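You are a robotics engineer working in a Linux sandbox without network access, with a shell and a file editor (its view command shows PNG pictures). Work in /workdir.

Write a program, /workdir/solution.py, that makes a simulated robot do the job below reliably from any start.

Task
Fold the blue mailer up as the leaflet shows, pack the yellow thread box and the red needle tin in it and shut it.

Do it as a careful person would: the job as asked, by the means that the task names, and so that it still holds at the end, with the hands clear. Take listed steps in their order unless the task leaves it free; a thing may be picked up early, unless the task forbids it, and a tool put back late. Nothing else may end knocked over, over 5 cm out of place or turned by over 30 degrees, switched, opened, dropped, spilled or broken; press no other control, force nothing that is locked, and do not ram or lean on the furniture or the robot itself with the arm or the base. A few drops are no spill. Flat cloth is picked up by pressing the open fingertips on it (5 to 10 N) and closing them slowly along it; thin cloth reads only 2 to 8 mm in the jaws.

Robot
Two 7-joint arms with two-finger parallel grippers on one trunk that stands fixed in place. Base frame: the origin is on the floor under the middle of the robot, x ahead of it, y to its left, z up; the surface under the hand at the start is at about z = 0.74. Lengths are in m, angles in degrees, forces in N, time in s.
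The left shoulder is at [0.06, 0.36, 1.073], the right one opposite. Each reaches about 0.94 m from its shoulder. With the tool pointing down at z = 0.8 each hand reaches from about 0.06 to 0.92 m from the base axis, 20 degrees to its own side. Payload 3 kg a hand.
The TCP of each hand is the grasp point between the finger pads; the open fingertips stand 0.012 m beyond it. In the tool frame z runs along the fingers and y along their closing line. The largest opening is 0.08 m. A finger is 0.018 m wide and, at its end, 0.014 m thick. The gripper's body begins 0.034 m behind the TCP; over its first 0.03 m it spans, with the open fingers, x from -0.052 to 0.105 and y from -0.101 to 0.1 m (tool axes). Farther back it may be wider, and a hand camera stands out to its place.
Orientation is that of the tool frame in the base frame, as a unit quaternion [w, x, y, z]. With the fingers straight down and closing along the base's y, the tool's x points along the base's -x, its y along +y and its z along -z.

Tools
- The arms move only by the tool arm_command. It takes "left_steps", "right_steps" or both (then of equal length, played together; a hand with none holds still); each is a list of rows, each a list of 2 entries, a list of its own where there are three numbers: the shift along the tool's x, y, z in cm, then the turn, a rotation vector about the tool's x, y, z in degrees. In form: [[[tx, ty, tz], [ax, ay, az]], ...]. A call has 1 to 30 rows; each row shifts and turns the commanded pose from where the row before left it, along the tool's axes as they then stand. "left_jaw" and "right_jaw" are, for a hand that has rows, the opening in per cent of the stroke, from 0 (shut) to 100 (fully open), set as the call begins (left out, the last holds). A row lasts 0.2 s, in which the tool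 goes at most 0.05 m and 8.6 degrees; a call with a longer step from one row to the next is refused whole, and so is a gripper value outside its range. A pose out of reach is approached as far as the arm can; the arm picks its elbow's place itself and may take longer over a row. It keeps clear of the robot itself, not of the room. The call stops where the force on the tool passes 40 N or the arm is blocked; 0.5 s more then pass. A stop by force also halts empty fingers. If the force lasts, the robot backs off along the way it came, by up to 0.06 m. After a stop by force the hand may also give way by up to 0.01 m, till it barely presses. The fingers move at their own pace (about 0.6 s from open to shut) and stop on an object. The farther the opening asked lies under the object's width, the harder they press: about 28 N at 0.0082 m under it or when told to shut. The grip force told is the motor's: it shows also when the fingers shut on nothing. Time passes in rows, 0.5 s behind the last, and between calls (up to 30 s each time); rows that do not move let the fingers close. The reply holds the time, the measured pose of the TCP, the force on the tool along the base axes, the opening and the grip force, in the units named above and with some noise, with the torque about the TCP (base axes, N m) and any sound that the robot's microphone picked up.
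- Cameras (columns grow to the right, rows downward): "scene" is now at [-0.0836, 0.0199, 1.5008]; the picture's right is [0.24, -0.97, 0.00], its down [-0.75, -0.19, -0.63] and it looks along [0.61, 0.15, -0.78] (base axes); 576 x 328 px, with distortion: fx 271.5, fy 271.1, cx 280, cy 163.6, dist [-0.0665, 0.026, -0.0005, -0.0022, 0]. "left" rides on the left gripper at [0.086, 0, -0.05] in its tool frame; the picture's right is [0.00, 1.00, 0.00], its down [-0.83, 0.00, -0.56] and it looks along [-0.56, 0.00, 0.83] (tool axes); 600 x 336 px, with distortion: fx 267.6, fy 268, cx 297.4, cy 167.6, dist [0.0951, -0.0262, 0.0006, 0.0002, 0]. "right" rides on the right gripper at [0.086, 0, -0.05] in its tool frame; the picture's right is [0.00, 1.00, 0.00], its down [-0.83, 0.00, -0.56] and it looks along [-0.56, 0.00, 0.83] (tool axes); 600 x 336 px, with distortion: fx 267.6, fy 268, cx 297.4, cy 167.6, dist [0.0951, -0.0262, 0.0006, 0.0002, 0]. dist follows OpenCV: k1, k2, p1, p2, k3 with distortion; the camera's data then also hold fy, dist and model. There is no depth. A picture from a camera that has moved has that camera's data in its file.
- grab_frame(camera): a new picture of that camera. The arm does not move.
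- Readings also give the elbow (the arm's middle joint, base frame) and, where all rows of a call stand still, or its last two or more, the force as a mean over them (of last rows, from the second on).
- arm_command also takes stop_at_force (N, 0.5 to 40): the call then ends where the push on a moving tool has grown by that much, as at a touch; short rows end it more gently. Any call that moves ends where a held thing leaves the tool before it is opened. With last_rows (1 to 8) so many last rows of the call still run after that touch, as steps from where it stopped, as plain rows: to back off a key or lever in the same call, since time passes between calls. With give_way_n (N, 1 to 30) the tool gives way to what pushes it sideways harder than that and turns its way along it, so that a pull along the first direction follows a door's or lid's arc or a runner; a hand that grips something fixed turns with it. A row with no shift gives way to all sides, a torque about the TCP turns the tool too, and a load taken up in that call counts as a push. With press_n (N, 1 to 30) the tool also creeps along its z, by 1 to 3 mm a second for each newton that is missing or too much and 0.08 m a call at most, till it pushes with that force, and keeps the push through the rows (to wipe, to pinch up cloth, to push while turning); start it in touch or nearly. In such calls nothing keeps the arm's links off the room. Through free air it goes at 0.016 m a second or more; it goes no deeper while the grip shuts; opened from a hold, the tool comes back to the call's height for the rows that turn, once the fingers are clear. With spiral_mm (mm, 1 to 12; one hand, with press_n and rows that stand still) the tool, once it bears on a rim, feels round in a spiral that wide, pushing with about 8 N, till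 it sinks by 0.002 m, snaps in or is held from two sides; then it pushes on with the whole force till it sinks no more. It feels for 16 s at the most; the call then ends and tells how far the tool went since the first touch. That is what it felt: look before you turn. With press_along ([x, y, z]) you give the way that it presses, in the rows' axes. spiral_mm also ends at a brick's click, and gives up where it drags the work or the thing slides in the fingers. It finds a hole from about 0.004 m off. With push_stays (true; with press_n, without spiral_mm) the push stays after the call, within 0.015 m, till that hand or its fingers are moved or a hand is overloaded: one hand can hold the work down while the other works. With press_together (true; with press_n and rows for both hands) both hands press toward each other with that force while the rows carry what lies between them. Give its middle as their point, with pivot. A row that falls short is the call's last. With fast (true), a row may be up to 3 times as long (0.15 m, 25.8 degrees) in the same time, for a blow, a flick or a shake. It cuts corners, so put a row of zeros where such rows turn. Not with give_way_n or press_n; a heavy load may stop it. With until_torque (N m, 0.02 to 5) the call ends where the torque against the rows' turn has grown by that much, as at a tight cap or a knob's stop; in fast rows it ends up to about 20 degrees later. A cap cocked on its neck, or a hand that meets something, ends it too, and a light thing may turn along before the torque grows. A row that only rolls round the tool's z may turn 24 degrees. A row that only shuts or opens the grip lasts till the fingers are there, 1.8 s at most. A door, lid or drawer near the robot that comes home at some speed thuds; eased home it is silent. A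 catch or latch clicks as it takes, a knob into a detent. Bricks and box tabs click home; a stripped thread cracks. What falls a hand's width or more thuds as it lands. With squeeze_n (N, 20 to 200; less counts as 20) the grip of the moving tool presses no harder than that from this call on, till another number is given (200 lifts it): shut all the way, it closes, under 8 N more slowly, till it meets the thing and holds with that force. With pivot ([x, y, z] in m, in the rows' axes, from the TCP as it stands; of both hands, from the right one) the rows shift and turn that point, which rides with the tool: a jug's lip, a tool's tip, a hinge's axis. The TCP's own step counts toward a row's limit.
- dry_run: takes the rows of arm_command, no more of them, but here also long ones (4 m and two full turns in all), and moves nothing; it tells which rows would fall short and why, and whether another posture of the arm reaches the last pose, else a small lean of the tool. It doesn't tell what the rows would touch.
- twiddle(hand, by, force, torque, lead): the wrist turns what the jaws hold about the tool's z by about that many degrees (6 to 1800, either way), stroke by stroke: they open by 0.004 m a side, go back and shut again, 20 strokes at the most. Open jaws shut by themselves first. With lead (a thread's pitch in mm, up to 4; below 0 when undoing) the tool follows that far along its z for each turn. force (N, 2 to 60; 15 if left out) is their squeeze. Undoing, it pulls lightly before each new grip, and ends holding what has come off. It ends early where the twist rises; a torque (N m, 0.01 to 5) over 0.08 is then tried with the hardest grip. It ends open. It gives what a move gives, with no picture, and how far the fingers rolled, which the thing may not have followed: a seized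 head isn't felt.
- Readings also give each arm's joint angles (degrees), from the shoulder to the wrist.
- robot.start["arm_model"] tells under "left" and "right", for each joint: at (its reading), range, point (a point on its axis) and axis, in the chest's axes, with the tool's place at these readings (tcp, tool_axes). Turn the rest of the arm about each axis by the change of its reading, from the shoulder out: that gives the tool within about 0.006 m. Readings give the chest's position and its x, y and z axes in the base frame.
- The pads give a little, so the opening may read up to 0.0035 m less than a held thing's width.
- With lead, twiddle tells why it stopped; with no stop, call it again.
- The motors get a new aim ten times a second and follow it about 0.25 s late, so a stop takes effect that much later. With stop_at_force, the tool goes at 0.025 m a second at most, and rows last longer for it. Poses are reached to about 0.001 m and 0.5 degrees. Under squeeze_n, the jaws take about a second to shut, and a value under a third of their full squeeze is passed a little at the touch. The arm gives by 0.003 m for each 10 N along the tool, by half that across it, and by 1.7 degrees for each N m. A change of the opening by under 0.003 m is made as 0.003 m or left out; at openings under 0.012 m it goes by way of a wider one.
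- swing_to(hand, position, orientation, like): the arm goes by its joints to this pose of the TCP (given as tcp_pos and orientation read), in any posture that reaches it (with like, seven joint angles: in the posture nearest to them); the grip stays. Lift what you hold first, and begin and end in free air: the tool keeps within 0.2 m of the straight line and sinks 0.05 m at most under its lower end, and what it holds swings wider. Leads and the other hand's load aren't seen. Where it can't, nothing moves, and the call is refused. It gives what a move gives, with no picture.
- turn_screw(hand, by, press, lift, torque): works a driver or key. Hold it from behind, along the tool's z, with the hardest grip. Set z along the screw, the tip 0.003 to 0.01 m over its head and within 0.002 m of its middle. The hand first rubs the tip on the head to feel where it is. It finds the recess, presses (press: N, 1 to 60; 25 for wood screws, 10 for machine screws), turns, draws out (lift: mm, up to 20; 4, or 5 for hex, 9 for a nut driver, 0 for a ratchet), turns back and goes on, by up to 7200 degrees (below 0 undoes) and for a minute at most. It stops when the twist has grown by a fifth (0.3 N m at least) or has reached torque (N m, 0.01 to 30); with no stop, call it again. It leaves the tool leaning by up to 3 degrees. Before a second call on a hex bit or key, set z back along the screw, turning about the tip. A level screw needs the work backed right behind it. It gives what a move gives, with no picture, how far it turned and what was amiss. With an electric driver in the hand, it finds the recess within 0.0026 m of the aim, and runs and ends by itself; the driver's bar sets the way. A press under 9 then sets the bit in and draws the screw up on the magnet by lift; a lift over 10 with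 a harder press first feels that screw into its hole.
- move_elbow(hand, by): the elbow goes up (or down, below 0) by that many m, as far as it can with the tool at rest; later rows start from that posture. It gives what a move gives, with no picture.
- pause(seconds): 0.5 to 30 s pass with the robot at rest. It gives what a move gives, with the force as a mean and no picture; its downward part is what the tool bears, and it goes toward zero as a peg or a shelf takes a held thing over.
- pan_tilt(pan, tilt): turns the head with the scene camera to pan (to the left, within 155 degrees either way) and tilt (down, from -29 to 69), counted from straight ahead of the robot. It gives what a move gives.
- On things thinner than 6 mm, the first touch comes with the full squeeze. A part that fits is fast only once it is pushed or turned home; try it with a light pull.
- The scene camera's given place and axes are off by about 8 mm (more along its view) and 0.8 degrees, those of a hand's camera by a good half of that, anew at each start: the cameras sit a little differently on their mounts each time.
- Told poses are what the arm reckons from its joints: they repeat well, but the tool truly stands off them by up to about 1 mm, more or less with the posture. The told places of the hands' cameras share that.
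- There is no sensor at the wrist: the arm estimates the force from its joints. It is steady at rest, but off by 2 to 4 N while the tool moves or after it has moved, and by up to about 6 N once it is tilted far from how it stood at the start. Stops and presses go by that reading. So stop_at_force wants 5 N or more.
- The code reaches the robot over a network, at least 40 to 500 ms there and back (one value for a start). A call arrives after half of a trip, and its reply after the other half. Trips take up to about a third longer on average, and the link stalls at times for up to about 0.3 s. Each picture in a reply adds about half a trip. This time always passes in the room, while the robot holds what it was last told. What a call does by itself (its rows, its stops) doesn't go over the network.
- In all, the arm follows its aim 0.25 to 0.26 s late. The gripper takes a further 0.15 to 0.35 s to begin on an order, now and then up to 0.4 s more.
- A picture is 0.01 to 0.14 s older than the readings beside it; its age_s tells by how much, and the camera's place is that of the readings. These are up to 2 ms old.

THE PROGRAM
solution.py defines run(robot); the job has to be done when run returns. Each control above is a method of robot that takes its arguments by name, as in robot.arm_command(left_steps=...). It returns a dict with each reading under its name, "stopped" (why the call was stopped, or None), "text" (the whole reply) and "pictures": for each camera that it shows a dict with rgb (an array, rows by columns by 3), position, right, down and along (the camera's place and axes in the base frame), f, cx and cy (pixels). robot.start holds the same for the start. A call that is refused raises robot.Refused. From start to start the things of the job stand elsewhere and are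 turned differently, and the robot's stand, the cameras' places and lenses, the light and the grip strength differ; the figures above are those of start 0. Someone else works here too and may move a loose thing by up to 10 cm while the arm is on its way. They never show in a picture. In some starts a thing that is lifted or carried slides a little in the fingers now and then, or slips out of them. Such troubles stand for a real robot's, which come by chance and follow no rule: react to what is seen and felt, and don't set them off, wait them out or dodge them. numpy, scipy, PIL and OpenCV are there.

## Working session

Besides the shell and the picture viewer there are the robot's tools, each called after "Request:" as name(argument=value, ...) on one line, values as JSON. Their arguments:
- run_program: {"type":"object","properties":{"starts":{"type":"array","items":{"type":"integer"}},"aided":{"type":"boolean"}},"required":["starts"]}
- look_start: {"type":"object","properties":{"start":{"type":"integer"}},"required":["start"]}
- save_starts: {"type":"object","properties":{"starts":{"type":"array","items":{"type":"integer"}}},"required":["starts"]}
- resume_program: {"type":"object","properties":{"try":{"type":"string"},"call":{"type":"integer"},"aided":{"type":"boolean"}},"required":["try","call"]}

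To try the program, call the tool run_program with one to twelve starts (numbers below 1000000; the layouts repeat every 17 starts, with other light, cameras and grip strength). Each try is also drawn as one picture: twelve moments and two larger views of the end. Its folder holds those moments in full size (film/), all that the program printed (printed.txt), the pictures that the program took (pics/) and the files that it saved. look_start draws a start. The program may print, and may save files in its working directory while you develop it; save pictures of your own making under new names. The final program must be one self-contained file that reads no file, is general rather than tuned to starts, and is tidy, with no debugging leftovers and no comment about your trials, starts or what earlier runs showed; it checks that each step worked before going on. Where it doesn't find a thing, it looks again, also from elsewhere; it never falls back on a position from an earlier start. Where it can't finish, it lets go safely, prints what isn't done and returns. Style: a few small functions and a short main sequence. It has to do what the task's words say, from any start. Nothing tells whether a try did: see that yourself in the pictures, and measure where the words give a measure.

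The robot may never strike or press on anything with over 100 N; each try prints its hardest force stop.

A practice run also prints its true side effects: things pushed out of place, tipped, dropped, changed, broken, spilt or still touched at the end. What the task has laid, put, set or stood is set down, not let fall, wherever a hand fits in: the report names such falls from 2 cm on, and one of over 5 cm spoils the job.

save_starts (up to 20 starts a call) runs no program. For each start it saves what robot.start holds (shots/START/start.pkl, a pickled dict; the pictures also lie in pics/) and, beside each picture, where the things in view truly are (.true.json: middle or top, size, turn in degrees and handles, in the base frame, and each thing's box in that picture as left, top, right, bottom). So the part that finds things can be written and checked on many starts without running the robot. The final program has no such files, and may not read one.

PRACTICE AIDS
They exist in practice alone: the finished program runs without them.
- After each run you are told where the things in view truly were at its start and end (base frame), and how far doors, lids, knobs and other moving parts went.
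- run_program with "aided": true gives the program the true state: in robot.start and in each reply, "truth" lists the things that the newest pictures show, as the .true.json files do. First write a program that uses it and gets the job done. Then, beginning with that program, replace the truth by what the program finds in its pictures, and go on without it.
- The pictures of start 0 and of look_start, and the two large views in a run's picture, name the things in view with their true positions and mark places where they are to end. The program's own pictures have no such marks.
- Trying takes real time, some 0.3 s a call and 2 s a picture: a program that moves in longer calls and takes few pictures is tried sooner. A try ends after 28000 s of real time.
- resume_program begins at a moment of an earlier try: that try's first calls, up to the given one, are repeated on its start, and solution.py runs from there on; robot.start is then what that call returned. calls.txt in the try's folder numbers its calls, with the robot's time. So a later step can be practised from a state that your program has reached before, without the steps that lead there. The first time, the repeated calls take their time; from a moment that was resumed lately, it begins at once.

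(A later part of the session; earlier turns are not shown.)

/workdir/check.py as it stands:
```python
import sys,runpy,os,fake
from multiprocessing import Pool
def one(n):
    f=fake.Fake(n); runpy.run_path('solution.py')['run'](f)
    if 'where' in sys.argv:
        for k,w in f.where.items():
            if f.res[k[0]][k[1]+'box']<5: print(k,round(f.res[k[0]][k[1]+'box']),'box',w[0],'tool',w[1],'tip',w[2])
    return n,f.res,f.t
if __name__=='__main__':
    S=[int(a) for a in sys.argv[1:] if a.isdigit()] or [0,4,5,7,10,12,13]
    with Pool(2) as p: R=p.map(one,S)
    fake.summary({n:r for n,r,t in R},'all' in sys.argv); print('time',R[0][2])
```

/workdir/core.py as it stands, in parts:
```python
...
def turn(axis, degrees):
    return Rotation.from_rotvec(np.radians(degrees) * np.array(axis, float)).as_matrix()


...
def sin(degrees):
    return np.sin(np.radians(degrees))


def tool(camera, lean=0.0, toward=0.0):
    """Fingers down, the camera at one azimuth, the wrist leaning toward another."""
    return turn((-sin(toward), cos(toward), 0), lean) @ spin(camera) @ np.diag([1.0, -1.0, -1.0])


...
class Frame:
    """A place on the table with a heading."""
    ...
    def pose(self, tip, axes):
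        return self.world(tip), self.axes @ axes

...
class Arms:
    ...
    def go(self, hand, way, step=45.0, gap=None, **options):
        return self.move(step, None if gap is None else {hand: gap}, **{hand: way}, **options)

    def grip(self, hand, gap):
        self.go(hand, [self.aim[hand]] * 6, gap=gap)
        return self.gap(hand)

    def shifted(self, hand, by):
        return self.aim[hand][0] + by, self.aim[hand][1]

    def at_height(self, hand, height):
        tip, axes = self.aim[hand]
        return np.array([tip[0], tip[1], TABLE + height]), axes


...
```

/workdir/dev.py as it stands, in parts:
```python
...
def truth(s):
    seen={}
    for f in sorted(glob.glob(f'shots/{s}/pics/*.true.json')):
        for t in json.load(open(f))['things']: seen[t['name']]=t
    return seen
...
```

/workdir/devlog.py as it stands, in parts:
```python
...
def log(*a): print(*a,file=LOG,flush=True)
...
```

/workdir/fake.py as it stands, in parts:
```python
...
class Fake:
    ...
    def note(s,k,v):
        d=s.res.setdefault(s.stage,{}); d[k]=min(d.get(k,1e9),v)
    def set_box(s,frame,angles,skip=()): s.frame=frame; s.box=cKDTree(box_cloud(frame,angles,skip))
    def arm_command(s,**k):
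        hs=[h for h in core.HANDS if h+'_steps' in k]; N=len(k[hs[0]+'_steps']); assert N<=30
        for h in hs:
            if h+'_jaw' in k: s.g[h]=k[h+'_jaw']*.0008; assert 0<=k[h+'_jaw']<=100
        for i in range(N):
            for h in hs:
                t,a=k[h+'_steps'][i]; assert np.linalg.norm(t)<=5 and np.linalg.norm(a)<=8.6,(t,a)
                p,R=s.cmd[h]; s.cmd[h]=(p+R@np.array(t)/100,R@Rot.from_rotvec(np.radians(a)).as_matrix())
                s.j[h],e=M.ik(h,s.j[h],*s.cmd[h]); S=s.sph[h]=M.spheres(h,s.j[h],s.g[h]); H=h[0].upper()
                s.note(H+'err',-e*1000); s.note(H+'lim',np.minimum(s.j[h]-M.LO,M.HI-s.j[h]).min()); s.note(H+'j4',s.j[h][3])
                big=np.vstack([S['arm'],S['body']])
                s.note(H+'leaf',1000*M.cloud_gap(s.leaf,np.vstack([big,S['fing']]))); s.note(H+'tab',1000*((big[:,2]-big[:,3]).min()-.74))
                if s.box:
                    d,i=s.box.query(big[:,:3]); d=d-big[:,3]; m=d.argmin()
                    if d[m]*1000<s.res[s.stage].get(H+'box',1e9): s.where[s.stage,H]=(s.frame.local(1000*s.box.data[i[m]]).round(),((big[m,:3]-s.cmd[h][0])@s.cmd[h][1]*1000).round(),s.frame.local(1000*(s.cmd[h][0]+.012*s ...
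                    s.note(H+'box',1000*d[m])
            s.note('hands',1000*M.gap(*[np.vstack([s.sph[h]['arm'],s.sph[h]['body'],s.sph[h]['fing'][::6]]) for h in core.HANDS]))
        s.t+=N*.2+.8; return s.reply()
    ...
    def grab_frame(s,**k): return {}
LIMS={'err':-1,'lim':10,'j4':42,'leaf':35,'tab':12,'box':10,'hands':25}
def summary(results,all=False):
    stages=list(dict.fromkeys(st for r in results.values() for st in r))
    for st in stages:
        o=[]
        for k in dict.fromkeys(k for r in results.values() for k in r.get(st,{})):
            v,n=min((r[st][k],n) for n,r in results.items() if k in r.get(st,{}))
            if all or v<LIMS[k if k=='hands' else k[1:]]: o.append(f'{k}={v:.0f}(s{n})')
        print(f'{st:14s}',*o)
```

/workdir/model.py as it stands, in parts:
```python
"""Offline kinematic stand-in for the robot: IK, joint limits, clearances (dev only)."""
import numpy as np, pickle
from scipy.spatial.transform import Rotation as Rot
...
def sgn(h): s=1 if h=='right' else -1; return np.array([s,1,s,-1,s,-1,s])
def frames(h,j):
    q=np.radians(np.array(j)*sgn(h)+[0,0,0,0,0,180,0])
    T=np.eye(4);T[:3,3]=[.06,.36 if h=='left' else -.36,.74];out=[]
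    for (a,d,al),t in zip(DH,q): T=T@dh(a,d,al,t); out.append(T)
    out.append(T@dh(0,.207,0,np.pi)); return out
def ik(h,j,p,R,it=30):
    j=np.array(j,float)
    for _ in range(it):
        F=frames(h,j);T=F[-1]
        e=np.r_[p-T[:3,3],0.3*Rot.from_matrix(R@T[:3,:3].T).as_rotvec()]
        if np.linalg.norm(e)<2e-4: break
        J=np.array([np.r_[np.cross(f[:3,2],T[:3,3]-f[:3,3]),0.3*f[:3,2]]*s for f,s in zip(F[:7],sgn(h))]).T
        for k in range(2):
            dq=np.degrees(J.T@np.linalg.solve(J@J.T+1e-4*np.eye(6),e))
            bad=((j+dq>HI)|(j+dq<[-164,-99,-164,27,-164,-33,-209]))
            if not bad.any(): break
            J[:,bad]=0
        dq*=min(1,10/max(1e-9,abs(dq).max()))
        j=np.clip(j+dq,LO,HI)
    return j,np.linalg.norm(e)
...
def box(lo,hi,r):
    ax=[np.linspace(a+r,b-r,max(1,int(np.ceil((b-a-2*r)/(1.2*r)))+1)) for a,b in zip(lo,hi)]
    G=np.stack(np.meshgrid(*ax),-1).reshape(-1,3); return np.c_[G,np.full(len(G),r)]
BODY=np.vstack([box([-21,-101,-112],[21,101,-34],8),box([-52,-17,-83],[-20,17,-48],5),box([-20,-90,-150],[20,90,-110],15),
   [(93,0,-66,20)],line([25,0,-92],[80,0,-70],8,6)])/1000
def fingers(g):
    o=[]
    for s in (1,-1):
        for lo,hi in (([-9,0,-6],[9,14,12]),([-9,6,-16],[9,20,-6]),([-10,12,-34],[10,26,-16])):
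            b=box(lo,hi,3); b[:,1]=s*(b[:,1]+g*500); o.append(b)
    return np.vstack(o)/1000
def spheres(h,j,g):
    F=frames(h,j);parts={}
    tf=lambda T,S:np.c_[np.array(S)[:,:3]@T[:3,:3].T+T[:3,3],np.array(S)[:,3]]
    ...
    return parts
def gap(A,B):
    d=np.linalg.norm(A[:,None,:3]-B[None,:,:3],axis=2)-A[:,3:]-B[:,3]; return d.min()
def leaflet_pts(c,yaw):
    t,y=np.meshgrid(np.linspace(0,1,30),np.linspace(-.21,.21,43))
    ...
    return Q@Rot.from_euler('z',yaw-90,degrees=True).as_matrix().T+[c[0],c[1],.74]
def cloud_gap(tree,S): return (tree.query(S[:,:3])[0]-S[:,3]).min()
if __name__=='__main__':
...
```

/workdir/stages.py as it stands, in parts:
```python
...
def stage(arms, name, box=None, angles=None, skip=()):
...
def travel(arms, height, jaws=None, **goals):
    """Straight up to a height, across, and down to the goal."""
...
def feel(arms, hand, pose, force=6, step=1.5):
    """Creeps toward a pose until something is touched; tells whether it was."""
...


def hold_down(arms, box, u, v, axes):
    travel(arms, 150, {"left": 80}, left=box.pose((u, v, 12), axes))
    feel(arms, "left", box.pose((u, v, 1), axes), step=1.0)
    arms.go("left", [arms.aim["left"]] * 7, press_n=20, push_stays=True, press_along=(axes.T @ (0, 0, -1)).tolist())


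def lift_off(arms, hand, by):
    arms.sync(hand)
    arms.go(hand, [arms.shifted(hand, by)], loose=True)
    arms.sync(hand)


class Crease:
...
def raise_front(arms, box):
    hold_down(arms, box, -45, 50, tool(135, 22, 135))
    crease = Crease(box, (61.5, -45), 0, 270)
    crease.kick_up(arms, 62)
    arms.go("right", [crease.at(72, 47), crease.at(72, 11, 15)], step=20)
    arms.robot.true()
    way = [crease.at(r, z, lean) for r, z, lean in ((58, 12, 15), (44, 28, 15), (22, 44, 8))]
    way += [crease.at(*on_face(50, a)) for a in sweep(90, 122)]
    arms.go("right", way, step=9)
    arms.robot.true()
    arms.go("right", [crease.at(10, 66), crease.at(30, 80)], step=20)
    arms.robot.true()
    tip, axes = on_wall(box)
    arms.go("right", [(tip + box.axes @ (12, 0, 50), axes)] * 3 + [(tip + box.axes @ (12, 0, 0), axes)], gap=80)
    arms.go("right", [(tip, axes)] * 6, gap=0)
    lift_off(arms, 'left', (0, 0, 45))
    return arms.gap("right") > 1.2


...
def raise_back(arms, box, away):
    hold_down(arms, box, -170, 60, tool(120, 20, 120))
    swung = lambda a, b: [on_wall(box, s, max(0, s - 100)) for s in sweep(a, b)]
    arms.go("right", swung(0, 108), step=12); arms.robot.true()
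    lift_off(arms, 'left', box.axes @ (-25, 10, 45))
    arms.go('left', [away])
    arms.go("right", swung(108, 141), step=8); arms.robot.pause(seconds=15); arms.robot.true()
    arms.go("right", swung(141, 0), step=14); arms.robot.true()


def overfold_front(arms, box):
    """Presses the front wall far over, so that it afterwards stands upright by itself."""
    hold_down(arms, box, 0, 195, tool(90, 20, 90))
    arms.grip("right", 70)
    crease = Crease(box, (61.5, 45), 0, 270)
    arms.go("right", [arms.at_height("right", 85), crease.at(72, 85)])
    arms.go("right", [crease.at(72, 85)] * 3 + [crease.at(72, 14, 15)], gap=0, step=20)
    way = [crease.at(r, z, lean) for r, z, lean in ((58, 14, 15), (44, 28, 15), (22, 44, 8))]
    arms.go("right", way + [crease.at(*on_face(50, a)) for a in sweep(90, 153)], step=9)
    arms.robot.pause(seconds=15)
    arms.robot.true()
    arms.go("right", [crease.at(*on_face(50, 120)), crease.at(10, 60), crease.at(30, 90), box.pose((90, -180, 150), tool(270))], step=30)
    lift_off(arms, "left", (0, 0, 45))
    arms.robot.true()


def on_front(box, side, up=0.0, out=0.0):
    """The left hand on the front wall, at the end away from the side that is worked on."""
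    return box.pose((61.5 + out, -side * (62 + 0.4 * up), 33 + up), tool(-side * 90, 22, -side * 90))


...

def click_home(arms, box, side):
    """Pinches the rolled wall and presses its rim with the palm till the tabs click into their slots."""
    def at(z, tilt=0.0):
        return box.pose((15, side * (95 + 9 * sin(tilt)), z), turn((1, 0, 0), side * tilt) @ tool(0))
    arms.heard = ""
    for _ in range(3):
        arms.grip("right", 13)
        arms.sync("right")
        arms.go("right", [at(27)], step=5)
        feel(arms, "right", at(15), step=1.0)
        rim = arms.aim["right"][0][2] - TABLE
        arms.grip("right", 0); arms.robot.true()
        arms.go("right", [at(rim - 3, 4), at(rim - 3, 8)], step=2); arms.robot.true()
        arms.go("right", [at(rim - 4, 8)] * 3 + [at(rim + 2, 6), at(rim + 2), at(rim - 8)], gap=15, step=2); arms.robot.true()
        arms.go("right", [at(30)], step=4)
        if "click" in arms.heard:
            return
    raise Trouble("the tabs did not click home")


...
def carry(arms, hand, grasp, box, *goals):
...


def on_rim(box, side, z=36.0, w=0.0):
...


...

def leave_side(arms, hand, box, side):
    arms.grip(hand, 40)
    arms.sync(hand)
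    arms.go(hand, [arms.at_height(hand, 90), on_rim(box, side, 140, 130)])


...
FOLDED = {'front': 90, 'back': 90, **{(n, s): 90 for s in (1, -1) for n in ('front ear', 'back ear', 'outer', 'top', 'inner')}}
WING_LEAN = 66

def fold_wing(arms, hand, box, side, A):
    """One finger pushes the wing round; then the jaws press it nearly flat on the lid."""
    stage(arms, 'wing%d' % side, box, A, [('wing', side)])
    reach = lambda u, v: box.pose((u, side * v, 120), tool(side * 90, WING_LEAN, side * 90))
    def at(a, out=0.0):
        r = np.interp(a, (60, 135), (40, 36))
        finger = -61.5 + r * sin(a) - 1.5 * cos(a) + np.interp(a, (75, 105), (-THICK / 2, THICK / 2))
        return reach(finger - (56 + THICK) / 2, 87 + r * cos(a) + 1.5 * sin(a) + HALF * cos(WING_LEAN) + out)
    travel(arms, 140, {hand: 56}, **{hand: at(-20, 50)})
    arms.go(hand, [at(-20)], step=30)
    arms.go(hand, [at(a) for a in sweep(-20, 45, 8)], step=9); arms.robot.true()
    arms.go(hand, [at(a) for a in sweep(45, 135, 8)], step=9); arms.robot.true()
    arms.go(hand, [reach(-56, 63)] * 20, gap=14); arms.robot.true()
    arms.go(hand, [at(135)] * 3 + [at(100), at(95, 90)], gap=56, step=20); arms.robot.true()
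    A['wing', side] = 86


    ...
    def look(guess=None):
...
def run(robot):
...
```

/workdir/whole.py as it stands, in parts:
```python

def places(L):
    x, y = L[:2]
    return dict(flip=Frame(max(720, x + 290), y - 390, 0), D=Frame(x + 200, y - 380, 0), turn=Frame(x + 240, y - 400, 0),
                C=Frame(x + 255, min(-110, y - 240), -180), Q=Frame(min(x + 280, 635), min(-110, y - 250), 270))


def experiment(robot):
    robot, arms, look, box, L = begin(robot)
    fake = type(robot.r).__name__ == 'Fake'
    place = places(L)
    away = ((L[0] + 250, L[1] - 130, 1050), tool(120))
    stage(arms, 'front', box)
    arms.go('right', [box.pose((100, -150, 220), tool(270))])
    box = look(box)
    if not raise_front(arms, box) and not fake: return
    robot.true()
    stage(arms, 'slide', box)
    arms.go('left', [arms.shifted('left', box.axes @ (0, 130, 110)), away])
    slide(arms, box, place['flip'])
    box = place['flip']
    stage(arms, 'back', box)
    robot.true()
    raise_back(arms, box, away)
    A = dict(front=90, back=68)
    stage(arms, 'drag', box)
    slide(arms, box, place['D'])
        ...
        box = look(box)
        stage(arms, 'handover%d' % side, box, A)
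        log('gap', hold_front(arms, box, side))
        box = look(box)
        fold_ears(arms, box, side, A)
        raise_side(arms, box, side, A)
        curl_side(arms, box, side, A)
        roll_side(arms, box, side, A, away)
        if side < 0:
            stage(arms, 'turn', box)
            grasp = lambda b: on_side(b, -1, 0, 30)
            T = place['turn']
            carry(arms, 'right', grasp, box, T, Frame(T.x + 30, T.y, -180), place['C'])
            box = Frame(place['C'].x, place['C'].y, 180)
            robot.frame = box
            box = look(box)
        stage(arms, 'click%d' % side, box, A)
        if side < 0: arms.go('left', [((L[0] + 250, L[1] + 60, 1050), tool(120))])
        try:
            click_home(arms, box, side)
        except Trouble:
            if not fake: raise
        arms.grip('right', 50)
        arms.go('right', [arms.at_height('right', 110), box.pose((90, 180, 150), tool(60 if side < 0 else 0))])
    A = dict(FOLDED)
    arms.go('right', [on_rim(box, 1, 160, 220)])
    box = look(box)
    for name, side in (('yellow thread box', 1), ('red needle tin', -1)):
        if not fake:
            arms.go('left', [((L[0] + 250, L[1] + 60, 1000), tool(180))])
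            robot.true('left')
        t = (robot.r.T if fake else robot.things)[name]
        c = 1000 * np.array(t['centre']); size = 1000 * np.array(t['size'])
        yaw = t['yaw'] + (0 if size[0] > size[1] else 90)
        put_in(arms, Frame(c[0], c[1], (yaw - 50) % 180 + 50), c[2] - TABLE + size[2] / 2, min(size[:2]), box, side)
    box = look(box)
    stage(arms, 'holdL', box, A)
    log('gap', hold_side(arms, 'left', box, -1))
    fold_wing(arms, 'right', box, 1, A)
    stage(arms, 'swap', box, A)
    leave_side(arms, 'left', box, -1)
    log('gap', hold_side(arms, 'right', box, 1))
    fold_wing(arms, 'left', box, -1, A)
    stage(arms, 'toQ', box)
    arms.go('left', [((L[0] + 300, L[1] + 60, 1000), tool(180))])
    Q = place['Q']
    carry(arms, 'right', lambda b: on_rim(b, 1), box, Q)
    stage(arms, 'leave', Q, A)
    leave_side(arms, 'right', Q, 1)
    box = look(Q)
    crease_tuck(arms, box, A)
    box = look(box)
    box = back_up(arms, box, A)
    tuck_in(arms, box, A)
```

```bash
cd /workdir && python3 - <<'E'
import re
s=open('model.py').read()
s=s.replace('''def gap(A,B):
    d=np.linalg.norm(A[:,None,:3]-B[None,:,:3],axis=2)-A[:,3:]-B[:,3]; return d.min()''','''from scipy.spatial.distance import cdist
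def gap(A,B):
    ca,cb=A[-1,:3],B[-1,:3]
    if np.linalg.norm(ca-cb)>.6: A,B=A[:45],B[:45]
    return (cdist(A[:,:3],B[:,:3])-A[:,3:]-B[:,3]).min()''')
s=s.replace("0.3*Rot.from_matrix(R@T[:3,:3].T).as_rotvec()]","0.3*cv2.Rodrigues(R@T[:3,:3].T)[0][:,0]]").replace("import numpy as np, pickle","import numpy as np, pickle, cv2, functools")
s=s.replace("J=np.array([np.r_[np.cross(f[:3,2],T[:3,3]-f[:3,3]),0.3*f[:3,2]]*s for f,s in zip(F[:7],sgn(h))]).T",
"G=np.array(F[:7]); J=(np.c_[np.cross(G[:,:3,2],T[:3,3]-G[:,:3,3]),0.3*G[:,:3,2]]*sgn(h)[:,None]).T")
s=s.replace("def fingers(g):","@functools.lru_cache(None)\ndef fingers(g):").replace("def ik(h,j,p,R,it=30)","def ik(h,j,p,R,it=12)")
s=s.replace("def cloud_gap(tree,S): return (tree.query(S[:,:3])[0]-S[:,3]).min()","def cloud_gap(tree,S): return min(.1,(tree.query(S[:,:3],distance_upper_bound=.13)[0]-S[:,3]).min())")
s=s.replace("BODY=np.vstack([box([-21,-101,-112],[21,101,-34],8)","BODY=np.vstack([box([-21,-101,-60],[21,101,-34],8),box([-21,-101,-112],[21,101,-50],18)")
open('model.py','w').write(s)
s=open('fake.py').read()
s=s.replace('''        for i in range(N):
            for h in hs:
                t,a=k[h+'_steps'][i]; assert np.linalg.norm(t)<=5 and np.linalg.norm(a)<=8.6,(t,a)
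                p,R=s.cmd[h]; s.cmd[h]=(p+R@np.array(t)/100,R@Rot.from_rotvec(np.radians(a)).as_matrix())
''','''        acc=0
        for i in range(N):
            for h in hs:
                t,a=k[h+'_steps'][i]; assert np.linalg.norm(t)<=5 and np.linalg.norm(a)<=8.6,(t,a)
                p,R=s.cmd[h]; s.cmd[h]=(p+R@np.array(t)/100,R@cv2.Rodrigues(np.radians(a))[0]); acc+=np.linalg.norm(t)*10+np.linalg.norm(a)*2
            if acc<20 and i<N-1: continue
            acc=0
            for h in hs:
''')
s=s.replace("d,i=s.box.query(big[:,:3]); d=d-big[:,3]; m=d.argmin()\n                    if d[m]","d,i=s.box.query(big[:,:3],distance_upper_bound=.1); d=np.minimum(d-big[:,3],.2); m=d.argmin()\n                    if d[m]<.1 and d[m]")
open('fake.py','w').write(s)
E
sed -i 's/away = ((L\[0\] + 250, L\[1\] - 130, 1050), tool(120))/away = ((L[0] + 270, L[1] + 40, 1040), tool(120))/' whole.py
cat core.py devlog.py stages.py whole.py > solution.py; time OMP_NUM_THREADS=1 python3 -m cProfile -s tottime -c "" 2>/dev/null; time OMP_NUM_THREADS=1 python3 check.py 7 12 where
```

```text
('roll-1', 'R') 4 box [ 62. -95.  64.] tool [ 13.  -0. -42.] tip [ 38. -95.  26.]
('click-1', 'R') -7 box [ 20. -95.  65.] tool [  4.  -0. -47.] tip [ 15. -95.   7.]
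('under1', 'L') -13 box [-66. -97. 138.] tool [ -3.  83. -94.] tip [ 46. -62.  68.]
('roll1', 'R') 4 box [61. 95. 64.] tool [ 13.  -0. -42.] tip [38. 95. 26.]
('click1', 'R') -7 box [19. 95. 65.] tool [  4.   0. -47.] tip [15. 95.  7.]
('place-1', 'L') 4 box [ 15. -95.  65.] tool [ 13.  56. -42.] tip [ -2. -38.  24.]
('click-1', 'R') -7 box [ 20. -95.  65.] tool [  4.  -0. -47.] tip [ 15. -95.   7.]
('under1', 'L') -13 box [-66. -97. 138.] tool [ -3.  83. -94.] tip [ 46. -62.  68.]
('roll1', 'R') 4 box [62. 27. 64.] tool [ 13.  65. -42.] tip [38. 92. 26.]
('click1', 'R') -7 box [19. 95. 65.] tool [  4.   0. -47.] tip [15. 95.  7.]
('place1', 'L') 4 box [15. 95. 65.] tool [ 13. -56. -42.] tip [-2. 38. 24.]
('place-1', 'L') 4 box [ 15. -95.  65.] tool [ 13.  56. -42.] tip [ -2. -38.  24.]
front          Rerr=-42(s12) Rj4=27(s12) hands=11(s7)
slide          hands=24(s7)
back           Lleaf=-28(s12) Rerr=-28(s7) Rlim=2(s7)
drag          
overfold       Lleaf=23(s7) Rerr=-13(s12) Rj4=41(s12)
handover-1     Lleaf=30(s12) Lbox=7(s7)
to ears-1     
fe-1           Rtab=8(s12) Rbox=9(s12)
be-1           Rtab=8(s12) Rbox=6(s7)
under-1        Lleaf=30(s12) Lbox=7(s7)
curl-1         hands=22(s7)
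prop           Lleaf=30(s12) hands=22(s7)
roll-1         Rbox=4(s12)
turn           Rleaf=12(s12)
click-1        Rleaf=12(s12) Rbox=-7(s7)
handover1      Lleaf=31(s7) Lbox=6(s7)
to ears1      
fe1            Rtab=9(s12) Rbox=9(s12)
be1            Rtab=9(s7) Rbox=7(s7)
under1         Lleaf=31(s7) Lbox=-13(s7)
curl1          hands=22(s12)
roll1          Rbox=4(s7) hands=20(s7) Lleaf=31(s7) Lbox=6(s12)
click1         Rbox=-7(s12)
pick1         
place1         Lerr=-4(s12) Lj4=27(s12) Lleaf=4(s12) Lbox=4(s7)
pick-1         Lleaf=32(s12)
place-1        Lbox=4(s7)
holdL         
wing1         
swap          
wing-1         Lleaf=-4(s12)
toQ           
leave          Rerr=-9(s12) Rj4=36(s12)
crease         Rerr=-22(s12) Rj4=36(s12)
backstop       Lleaf=24(s12)
push           hands=13(s7)
bend           hands=20(s12)
shut          
time 564.0000000000001
real	0m0.054s
user	0m0.047s
sys	0m0.004s

real	0m5.271s
user	0m7.717s
sys	0m2.156s
```

```bash
cd /workdir && python3 - <<'E'
s=open('fake.py').read()
s=s.replace('''        d=s.res.setdefault(s.stage,{}); d[k]=min(d.get(k,1e9),v)''','''        d=s.res.setdefault(s.stage,{})
        if v<d.get(k,1e9):
            d[k]=v; hs=[h for h in core.HANDS if k=='hands' or h[0].upper()==k[0]]
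            d['@'+k]=' '.join('[%d,%d,%d]'%tuple(1000*(s.cmd[h][0]-[s.L[0][0],s.L[0][1],.74])) for h in hs)''')
s=s[:s.index('def summary')]+'''def summary(results,all=False):
    stages=list(dict.fromkeys(st for r in results.values() for st in r))
    for st in stages:
        o=[]
        for k in dict.fromkeys(k for r in results.values() for k in r.get(st,{}) if k[0]!='@'):
            V=sorted((r[st][k],n) for n,r in results.items() if k in r.get(st,{})); v,n=V[0]; lim=LIMS[k if k=='hands' else k[1:]]
            if all or v<lim: o.append(f'{k}={v:.0f}(s{n},n{sum(a<lim for a,_ in V)}){results[n][st]["@"+k]}')
        if o: print(f'{st:12s}',*o)
'''
s=s.replace("'j4':42,'leaf':35,'tab':12,'box':10,'hands':25","'j4':36,'leaf':30,'tab':7,'box':3,'hands':15")
open('fake.py','w').write(s)
s=open('stages.py').read()
s=s.replace("max(0, s - 100))","np.clip(s - 100, 0, 30))")
s=s.replace("hold_down(arms, box, 0, 195, tool(90, 20, 90))","hold_down(arms, box, 15, 195, tool(90, 20, 90), 56)")
s=s.replace("def hold_down(arms, box, u, v, axes):\n    travel(arms, 150, {\"left\": 80}","def hold_down(arms, box, u, v, axes, gap=80):\n    travel(arms, 150, {\"left\": gap}")
s=s.replace('''    return box.pose((61.5 + out, -side * (62 + 0.4 * up), 33 + up), tool(-side * 90, 22, -side * 90))''','''    v, z, lean = (78, 36, 26) if side < 0 else (62, 33, 22)
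    return box.pose((61.5 + out, -side * (v + 0.4 * up), z + up), tool(-side * 90, lean, -side * 90))''')
s=s.replace("WING_LEAN = 66","WING_LEAN = 60").replace("box.pose((u, side * v, 120)","box.pose((u, side * v, 135)").replace("reach(-56, 63)","reach(-56, 65)")
s=s.replace("arms.go(hand, [arms.at_height(hand, 90), on_rim(box, side, 140, 130)])","arms.go(hand, [arms.at_height(hand, 90), on_rim(box, side, 140, out)])").replace("def leave_side(arms, hand, box, side):","def leave_side(arms, hand, box, side, out=130):")
open('stages.py','w').write(s)
s=open('whole.py').read()
s=s.replace("flip=Frame(max(720, x + 290), y - 390, 0), D=Frame(x + 200, y - 380, 0)","flip=Frame(min(750, x + 420), y - 390, 0), D=Frame(min(x + 215, 630), y - 375, 0)")
s=s.replace("C=Frame(x + 255, min(-110, y - 240), -180)","C=Frame(x + 255, min(-80, y - 250), -180)").replace("leave_side(arms, 'right', Q, 1)","leave_side(arms, 'right', Q, 1, 30)")
open('whole.py','w').write(s)
E
cat core.py devlog.py stages.py whole.py > solution.py; time OMP_NUM_THREADS=1 python3 check.py `seq 0 16`
```

```text
front        Rerr=-44(s13,n9)[402,-393,18] Rj4=27(s12,n8)[376,-467,40] hands=2(s0,n6)[170,-377,12] [371,-363,30] Lleaf=16(s13,n3)[194,-319,13]
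slide        Lleaf=0(s0,n1)[118,-233,183]
back         Lleaf=-15(s12,n3)[108,-316,57]
overfold     Lleaf=26(s13,n2)[205,-175,12] Rj4=34(s12,n1)[335,-330,21]
handover-1   Lleaf=18(s13,n3)[252,-291,46]
under-1      Lleaf=18(s13,n3)[252,-291,46]
prop         Lleaf=18(s13,n4)[252,-291,46]
turn         Rleaf=3(s8,n16)[213,-224,41]
click-1      Rleaf=3(s8,n16)[213,-224,41] Rbox=-7(s6,n17)[239,-169,19]
handover1    Lleaf=27(s8,n4)[193,-254,44]
under1       Lleaf=27(s8,n4)[193,-254,44] Lbox=-13(s0,n17)[211,-293,78]
roll1        Lleaf=27(s8,n4)[193,-254,44]
click1       Rbox=-7(s13,n17)[240,-345,18]
pick1        Lleaf=25(s10,n2)[197,70,25]
place1       Lerr=-12(s13,n1)[256,-288,35] Lj4=28(s13,n1)[256,-288,101] Lleaf=14(s10,n3)[256,-287,35] Lbox=1(s6,n1)[256,-303,35]
pick-1       Lleaf=10(s1,n1)[176,79,23]
place-1      Lleaf=25(s1,n1)[176,79,59]
wing-1       Lleaf=-6(s14,n2)[373,-220,140]
backstop     Lleaf=28(s12,n1)[191,-171,62]
push         hands=9(s0,n17)[280,-316,62] [279,-332,224]
time 566.6
real	0m45.256s
user	1m4.961s
sys	0m20.142s
```

```bash
cd /workdir && cat > clear.py <<'E'
"""Leaflet clearance from the real joint readings of a run."""
import sys,glob,numpy as np,model as M,dev,fake
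from scipy.spatial import cKDTree
for a in sys.argv[1:]:
    d=glob.glob(f'runs/{a}*')[0]; n=int(d.split('start')[1])%17; L=dev.truth(n).get('mailer leaflet'); L=(L['centre'],L['yaw']) if L else fake.LEAF[n]
    tree=cKDTree(M.leaflet_pts(*L)); out=[]
    for l in open(d+'/joints.txt'):
        k,h,*j=l.split(); j=list(map(float,j)); S=M.spheres(h,j,.08); F=M.frames(h,j)
        g=[1000*M.cloud_gap(tree,S[p]) for p in ('arm','body')]
        if min(g)<25: out.append(f'{k}{h[0]}:{g[0]:.0f}/{g[1]:.0f} elbow z{1000*F[3][2,3]:.0f}')
    print(a,*out,sep='; ')
E
python3 clear.py 054 055 056 057 058 059 060 061 064; grep -n "leaflet" runs/05[4-9]*/printed.txt | head; grep -n "==" runs/056*/log.txt
```

```text
054
055
056
057
058
059
060
061
064
2:== wing1
13:== swap
20:== wing-1
31:== toQ
34:== leave
38:== swing
54:== flatten
60:== bend
83:== shut
```

```bash
cd /workdir && sed -n 14,36p runs/056*/log.txt | cut -c1-170; grep -E "^(1[6-9]|2[0-9]|30) left" runs/056*/joints.txt; python3 - <<'E'
import model as M,numpy as np,dev
from scipy.spatial import cKDTree
L=dev.truth(8)['mailer leaflet']; tree=cKDTree(M.leaflet_pts(L['centre'],L['yaw']))
import glob
for r in ('054','056'):
  o=[]
  for l in open(glob.glob(f'runs/{r}*')[0]+'/joints.txt'):
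    k,h,*j=l.split(); j=list(map(float,j))
    if h=='left':
        S=M.spheres(h,j,.08); o.append('%s:%d/%d'%(k,1000*M.cloud_gap(tree,S['arm']),1000*M.cloud_gap(tree,S['body'])))
  print(r,*o)
E
```

```text
 12  475s L 26.5,-95.5,35.8 f-1,1,-0 g39.4 
 13  478s L 24.9,-224.0,140.2 f1,0,1 g39.4 
 14  482s R 38.4,94.3,80.0 f1,-2,0 g39.6 
 15  483s R 38.1,94.4,37.2 f-1,-1,-1 g39.6 
 16  486s R 38.1,94.3,37.1 f-1,-1,-1 g9.6 
gap 9.6
== wing-1
 17  490s L -118.7,-177.6,120.4 f-1,1,4 g55.5 
 18  491s L -118.0,-127.4,120.0 f-0,0,2 g55.5 
 19  494s L -76.7,-121.8,120.9 f-3,-3,1 g55.2 
 20 TRUE  [0. 0. 3.] dyaw 0 tilt 1 F=90 B=91 Lid=7 be+=90 O-=90 T-=81 I-=98 O+=90 T+=90 I+=91 W-=28 W+=89
 21  497s L -63.2,-66.2,119.6 f-1,-2,2 g55.6 
 22 TRUE  [-1. -0.  2.] dyaw -1 tilt 0 F=90 B=89 Lid=-3 be+=90 O-=90 T-=81 I-=98 O+=90 T+=90 I+=91 W-=128 W+=89
 23  502s L -56.0,-63.3,120.6 f-2,-1,3 g14.3 
 24 TRUE  [0. 0. 2.] dyaw 0 tilt 0 F=90 B=90 be+=90 O-=90 T-=81 I-=98 O+=90 T+=90 I+=91 W-=158 W+=89
 25  505s L -55.4,-178.2,119.7 f-2,1,3 g55.9 
 26 TRUE  [ 0. -1.  2.] dyaw 0 tilt 0 F=90 B=90 be+=90 O-=90 T-=81 I-=98 O+=90 T+=90 I+=91 W-=91 W+=89
== toQ
 27  509s L -45.4,-406.4,260.8 f0,3,-2 g55.9 
 28  512s R -102.6,111.3,36.9 f-0,-1,-0 g9.5 
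== leave
 29  514s R 38.2,94.3,37.0 f-1,1,-2 g39.4 
 30  516s R 38.2,225.4,139.4 f-0,2,-0 g39.4 
17 left -32.2 62.2 55.0 99.8 34.5 36.3 -117.8
18 left -26.7 64.0 55.5 97.2 34.8 32.6 -116.0
19 left -30.8 62.4 59.1 106.6 37.5 27.2 -119.4
21 left -25.1 64.6 60.3 104.9 38.2 22.2 -118.5
23 left -25.5 64.6 61.0 106.2 38.6 21.1 -119.1
25 left -39.9 59.6 60.4 114.2 37.8 29.2 -122.8
27 left -17.6 8.1 24.3 118.1 -4.1 54.5 9.1
054 5:100/100 12:100/61 13:79/48 14:79/48 15:100/100 16:100/100 18:100/100 19:100/100 21:100/100 23:100/100 24:100/100 25:100/100 26:100/100 27:100/100 29:100/100 30:100/100 32:100/100 34:100/77 35:100/61 36:100/61 45:100/61 46:100/97 50:100/100 51:100/100 52:71/92 54:58/82 56:59/77 58:100/100
056 12:100/60 13:100/98 17:100/100 18:100/100 19:100/100 21:100/100 23:100/100 25:100/100 27:100/100
```

```bash
cd /workdir && python3 - <<'E'
s=open('stages.py').read()
s=s.replace('''def lift_off(arms, hand, by):''','''def drag_near(arms, box, goal):
    """The left fingertips press on the flat blank and pull it toward a place."""
    axes = tool(135, 15, 135)
    hold_down(arms, box, -30, 20, axes, force=12)
    arms.go("left", [arms.shifted("left", goal.origin - box.origin)], step=6, press_n=12,
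            press_along=(axes.T @ (0, 0, -1)).tolist())
    lift_off(arms, "left", (0, 0, 110))


def lift_off(arms, hand, by):''')
s=s.replace("def hold_down(arms, box, u, v, axes, gap=80):","def hold_down(arms, box, u, v, axes, gap=80, force=20):").replace('* 7, press_n=20, push_stays','* 7, press_n=force, push_stays')
s=s.replace("    arms.go('left', [away])\n    arms.go(\"right\", swung(108","    arms.go('left', [box.pose((-112, 260, 310), tool(120)), away])\n    arms.go(\"right\", swung(108")
s=s.replace('''def click_home(arms, box, side):
    """Pinches the rolled wall and presses its rim with the palm till the tabs click into their slots."""
    def at(z, tilt=0.0):
        return box.pose((15, side * (95 + 9 * sin(tilt)), z), turn((1, 0, 0), side * tilt) @ tool(0))
''','''def over_rim(box, side, z=30.0, tilt=0.0):
    return box.pose((15, side * (95 + 9 * sin(tilt)), z), turn((1, 0, 0), side * tilt) @ tool(0))


def click_home(arms, box, side):
    """Pinches the rolled wall and presses its rim with the palm till the tabs click into their slots."""
    at = lambda z, tilt=0.0: over_rim(box, side, z, tilt)
''')
open('stages.py','w').write(s)
s=open('whole.py').read()
s=s.replace("flip=Frame(min(750, x + 420), y - 390, 0)","raw=Frame(min(x + 270, 625), y - 385, 0), flip=Frame(max(745, x + 340), y - 390, 0)")
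s=s.replace('''    arms.go('right', [box.pose((100, -150, 220), tool(270))])
    box = look(box)
''','''    arms.go('right', [box.pose((50, -190, 220), tool(270))])
    box = look(box)
    for _ in range(3):
        if box.x < 640 and abs(box.y - place['raw'].y) < 45: break
        stage(arms, 'near', box)
        drag_near(arms, box, place['raw'])
        box = look(Frame(place['raw'].x, place['raw'].y, box.yaw))
    stage(arms, 'front', box)
''')
s=s.replace("arms.shifted('left', box.axes @ (0, 130, 110))","arms.shifted('left', (40, 100, 130))")
s=s.replace('''            carry(arms, 'right', grasp, box, T, Frame(T.x + 30, T.y, -180), place['C'])
            box = Frame(place['C'].x, place['C'].y, 180)
''','''            carry(arms, 'right', grasp, box, T, Frame(T.x + 40, T.y, -180))
            box = Frame(T.x + 40, T.y, 180)
''')
s=s.replace("        if side < 0: arms.go('left', [((L[0] + 250, L[1] + 60, 1050), tool(120))])\n","")
s=s.replace('''        arms.grip('right', 50)
''','''        if side < 0:
            stage(arms, 'toC', box)
            arms.grip('right', 0)
            carry(arms, 'right', lambda b: over_rim(b, -1), box, place['C'])
            box = robot.frame = place['C']
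        arms.grip('right', 50)
''').replace("min(-80, y - 250), -180)","min(-80, y - 250), 180)")
open('whole.py','w').write(s)
E
cat core.py devlog.py stages.py whole.py > solution.py; time OMP_NUM_THREADS=1 python3 check.py `seq 0 16`
```

```text
front        Rerr=-4(s14,n1)[411,-414,18] Rj4=28(s14,n2)[411,-414,18] hands=2(s0,n8)[170,-377,12] [371,-363,30] Lleaf=-29(s13,n4)[131,-338,12]
slide        Lleaf=10(s13,n1)[141,-313,89] hands=-26(s0,n6)[210,-277,187] [321,-407,44]
back         Lleaf=10(s13,n2)[142,-316,57]
overfold     Lleaf=26(s13,n2)[205,-175,12] Rj4=34(s12,n1)[335,-330,21]
handover-1   Lleaf=24(s13,n2)[252,-291,46]
under-1      Lleaf=24(s13,n2)[252,-291,46]
prop         Lleaf=24(s13,n3)[252,-291,46]
click-1      Rbox=-7(s7,n17)[264,-304,18]
handover1    Lleaf=27(s8,n4)[193,-254,44]
under1       Lleaf=27(s8,n4)[193,-254,44] Lbox=-13(s16,n17)[211,-242,78]
roll1        Lleaf=27(s8,n4)[193,-254,44]
click1       Rbox=-7(s13,n17)[240,-345,18]
pick1        Lleaf=25(s10,n2)[197,70,25]
place1       Lerr=-12(s13,n1)[256,-288,35] Lj4=28(s13,n1)[256,-288,101] Lleaf=14(s10,n3)[256,-287,35]
pick-1       Lleaf=10(s1,n1)[176,79,23]
place-1      Lleaf=25(s1,n1)[176,79,59]
wing-1       Lleaf=8(s14,n2)[373,-220,140]
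push         hands=13(s6,n17)[280,-221,62] [279,-284,156]
near         Lleaf=-2(s12,n2)[254,-359,11]
time 567.8000000000002
real	0m46.427s
user	1m5.615s
sys	0m20.494s
```

```bash
cd /workdir && python3 - <<'E'
s=open('stages.py').read()
s=s.replace("axes = tool(135, 15, 135)\n    hold_down(arms, box, -30, 20","axes = tool(135, 12, 135)\n    hold_down(arms, box, -30, 30")
s=s.replace("[crease.at(72, 47), crease.at(72, 11, 15)]","[crease.at(66, 47), crease.at(66, 11, 12)]").replace("((58, 12, 15), (44, 28, 15), (22, 44, 8))","((56, 12, 14), (44, 28, 15), (22, 44, 8))")
open('stages.py','w').write(s)
s=open('whole.py').read()
s=s.replace("def places(L):","def places(L, tray):").replace("raw=Frame(min(x + 270, 625), y - 385, 0)","raw=Frame(max(630, x + 210), y - 400, 0)").replace("min(-80, y - 250), 180)","min(-60, tray - 250), 180)")
s=s.replace("    place = places(L)\n","""    things = robot.r.T if fake else robot.things
    tray = [1000 * things[k]['centre'][1] for k in ('yellow thread box', 'red needle tin') if k in things]
    place = places(L, np.mean(tray) if len(tray) == 2 else L[1] + 30)
""")
s=s.replace("if box.x < 640 and abs","if box.x < place['raw'].x + 12 and abs").replace("arms.shifted('left', (40, 100, 130))","arms.shifted('left', box.axes @ (0, 70, 50))").replace("(yaw - 50) % 180 + 50","(yaw + 30) % 180 - 30")
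open('whole.py','w').write(s)
E
cat core.py devlog.py stages.py whole.py > solution.py; time OMP_NUM_THREADS=1 python3 check.py `seq 0 16`
```

```text
front        hands=2(s0,n8)[170,-377,12] [371,-363,30] Lleaf=-6(s13,n4)[155,-353,12]
slide        Lleaf=4(s13,n2)[147,-283,107]
back         Lleaf=10(s13,n3)[142,-316,57]
overfold     Lleaf=26(s13,n2)[205,-175,12] Rj4=34(s12,n1)[335,-330,21]
handover-1   Lleaf=22(s13,n2)[252,-291,46]
under-1      Lleaf=22(s13,n2)[252,-291,46]
prop         Lleaf=22(s13,n3)[252,-291,46]
click-1      Rbox=-7(s7,n17)[265,-304,18]
toC          hands=2(s4,n2)[270,40,311] [239,-58,122]
handover1    Lleaf=21(s8,n4)[193,-234,44]
under1       Lleaf=21(s8,n4)[193,-234,44] Lbox=-13(s16,n17)[211,-222,78]
curl1        Rleaf=27(s13,n1)[212,-268,87]
roll1        Lleaf=21(s8,n4)[193,-234,44]
click1       Rbox=-7(s12,n17)[240,-333,19]
pick1        Lleaf=25(s10,n2)[197,70,25]
pick-1       Lleaf=10(s1,n1)[176,79,23]
place-1      Lleaf=25(s1,n1)[176,79,59]
backstop     Lleaf=27(s12,n1)[191,-171,62]
push         hands=8(s16,n17)[280,-265,62] [279,-281,224]
near         Lj4=27(s12,n1)[257,-349,11] Lleaf=-19(s12,n2)[257,-349,11]
time 567.8000000000002
real	0m47.362s
user	1m7.864s
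sys	0m20.613s
```

```bash
cd /workdir && python3 - <<'E'
s=open('stages.py').read()
a=s.index('def hold_down'); b=s.index('def lift_off')
s=s[:a]+'''def press_down(arms, hand, way, force, **options):
    arms.go(hand, way, press_n=force, press_along=(way[0][1].T @ (0, 0, -1)).tolist(), **options)


def hold_down(arms, box, u, v, axes, gap=80, hand="left", force=20):
    travel(arms, 150, {hand: gap}, **{hand: box.pose((u, v, 12), axes)})
    feel(arms, hand, box.pose((u, v, 1), axes), step=1.0)
    press_down(arms, hand, [arms.aim[hand]] * 7, force, push_stays=True)


def drag_near(arms, box, goal):
    """The right fingertips press on the flat blank and pull it toward a place."""
    hold_down(arms, box, -65, -10, tool(270, 5, 270), hand="right", force=12)
    press_down(arms, "right", [arms.shifted("right", goal.origin - box.origin)], 12, step=6)
    lift_off(arms, "right", (0, 0, 30))
    arms.go("right", [goal.pose((50, -190, 220), tool(270))])


'''+s[b:]
open('stages.py','w').write(s)
s=open('whole.py').read()
s=s.replace("    place = places(L, np","    log('L', L, tray)\n    place = places(L, np")
s=s.replace("            arms.grip('right', 0)\n","            arms.go('left', [((L[0] + 270, L[1] + 140, 1000), tool(120))])\n            arms.grip('right', 0)\n")
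open('whole.py','w').write(s)
E
cat core.py devlog.py stages.py whole.py > solution.py; OMP_NUM_THREADS=1 python3 check.py 12 13 4 | cut -c1-150
```

```text
front        hands=11(s13,n1)[156,-352,58] [277,-447,44] Lleaf=-5(s13,n3)[156,-352,13]
slide        Lleaf=5(s13,n1)[148,-283,108]
back         Lleaf=10(s13,n2)[142,-316,57]
overfold     Lleaf=26(s13,n2)[205,-175,12] Rj4=34(s12,n1)[335,-330,22]
handover-1   Lleaf=22(s13,n1)[252,-291,46]
under-1      Lleaf=21(s13,n1)[252,-291,46]
prop         Lleaf=21(s13,n2)[252,-291,46]
click-1      Rbox=-7(s4,n3)[264,-304,19]
handover1    Lleaf=29(s13,n1)[193,-118,44]
under1       Lleaf=29(s13,n1)[193,-118,44] Lbox=-13(s4,n3)[211,-86,78]
curl1        Rleaf=27(s13,n1)[212,-268,87]
roll1        Lleaf=29(s13,n1)[193,-118,44]
click1       Rbox=-7(s12,n3)[240,-333,19]
backstop     Lleaf=25(s12,n1)[191,-171,62]
push         hands=13(s4,n3)[262,-176,62] [262,-239,156]
time 579.8
```

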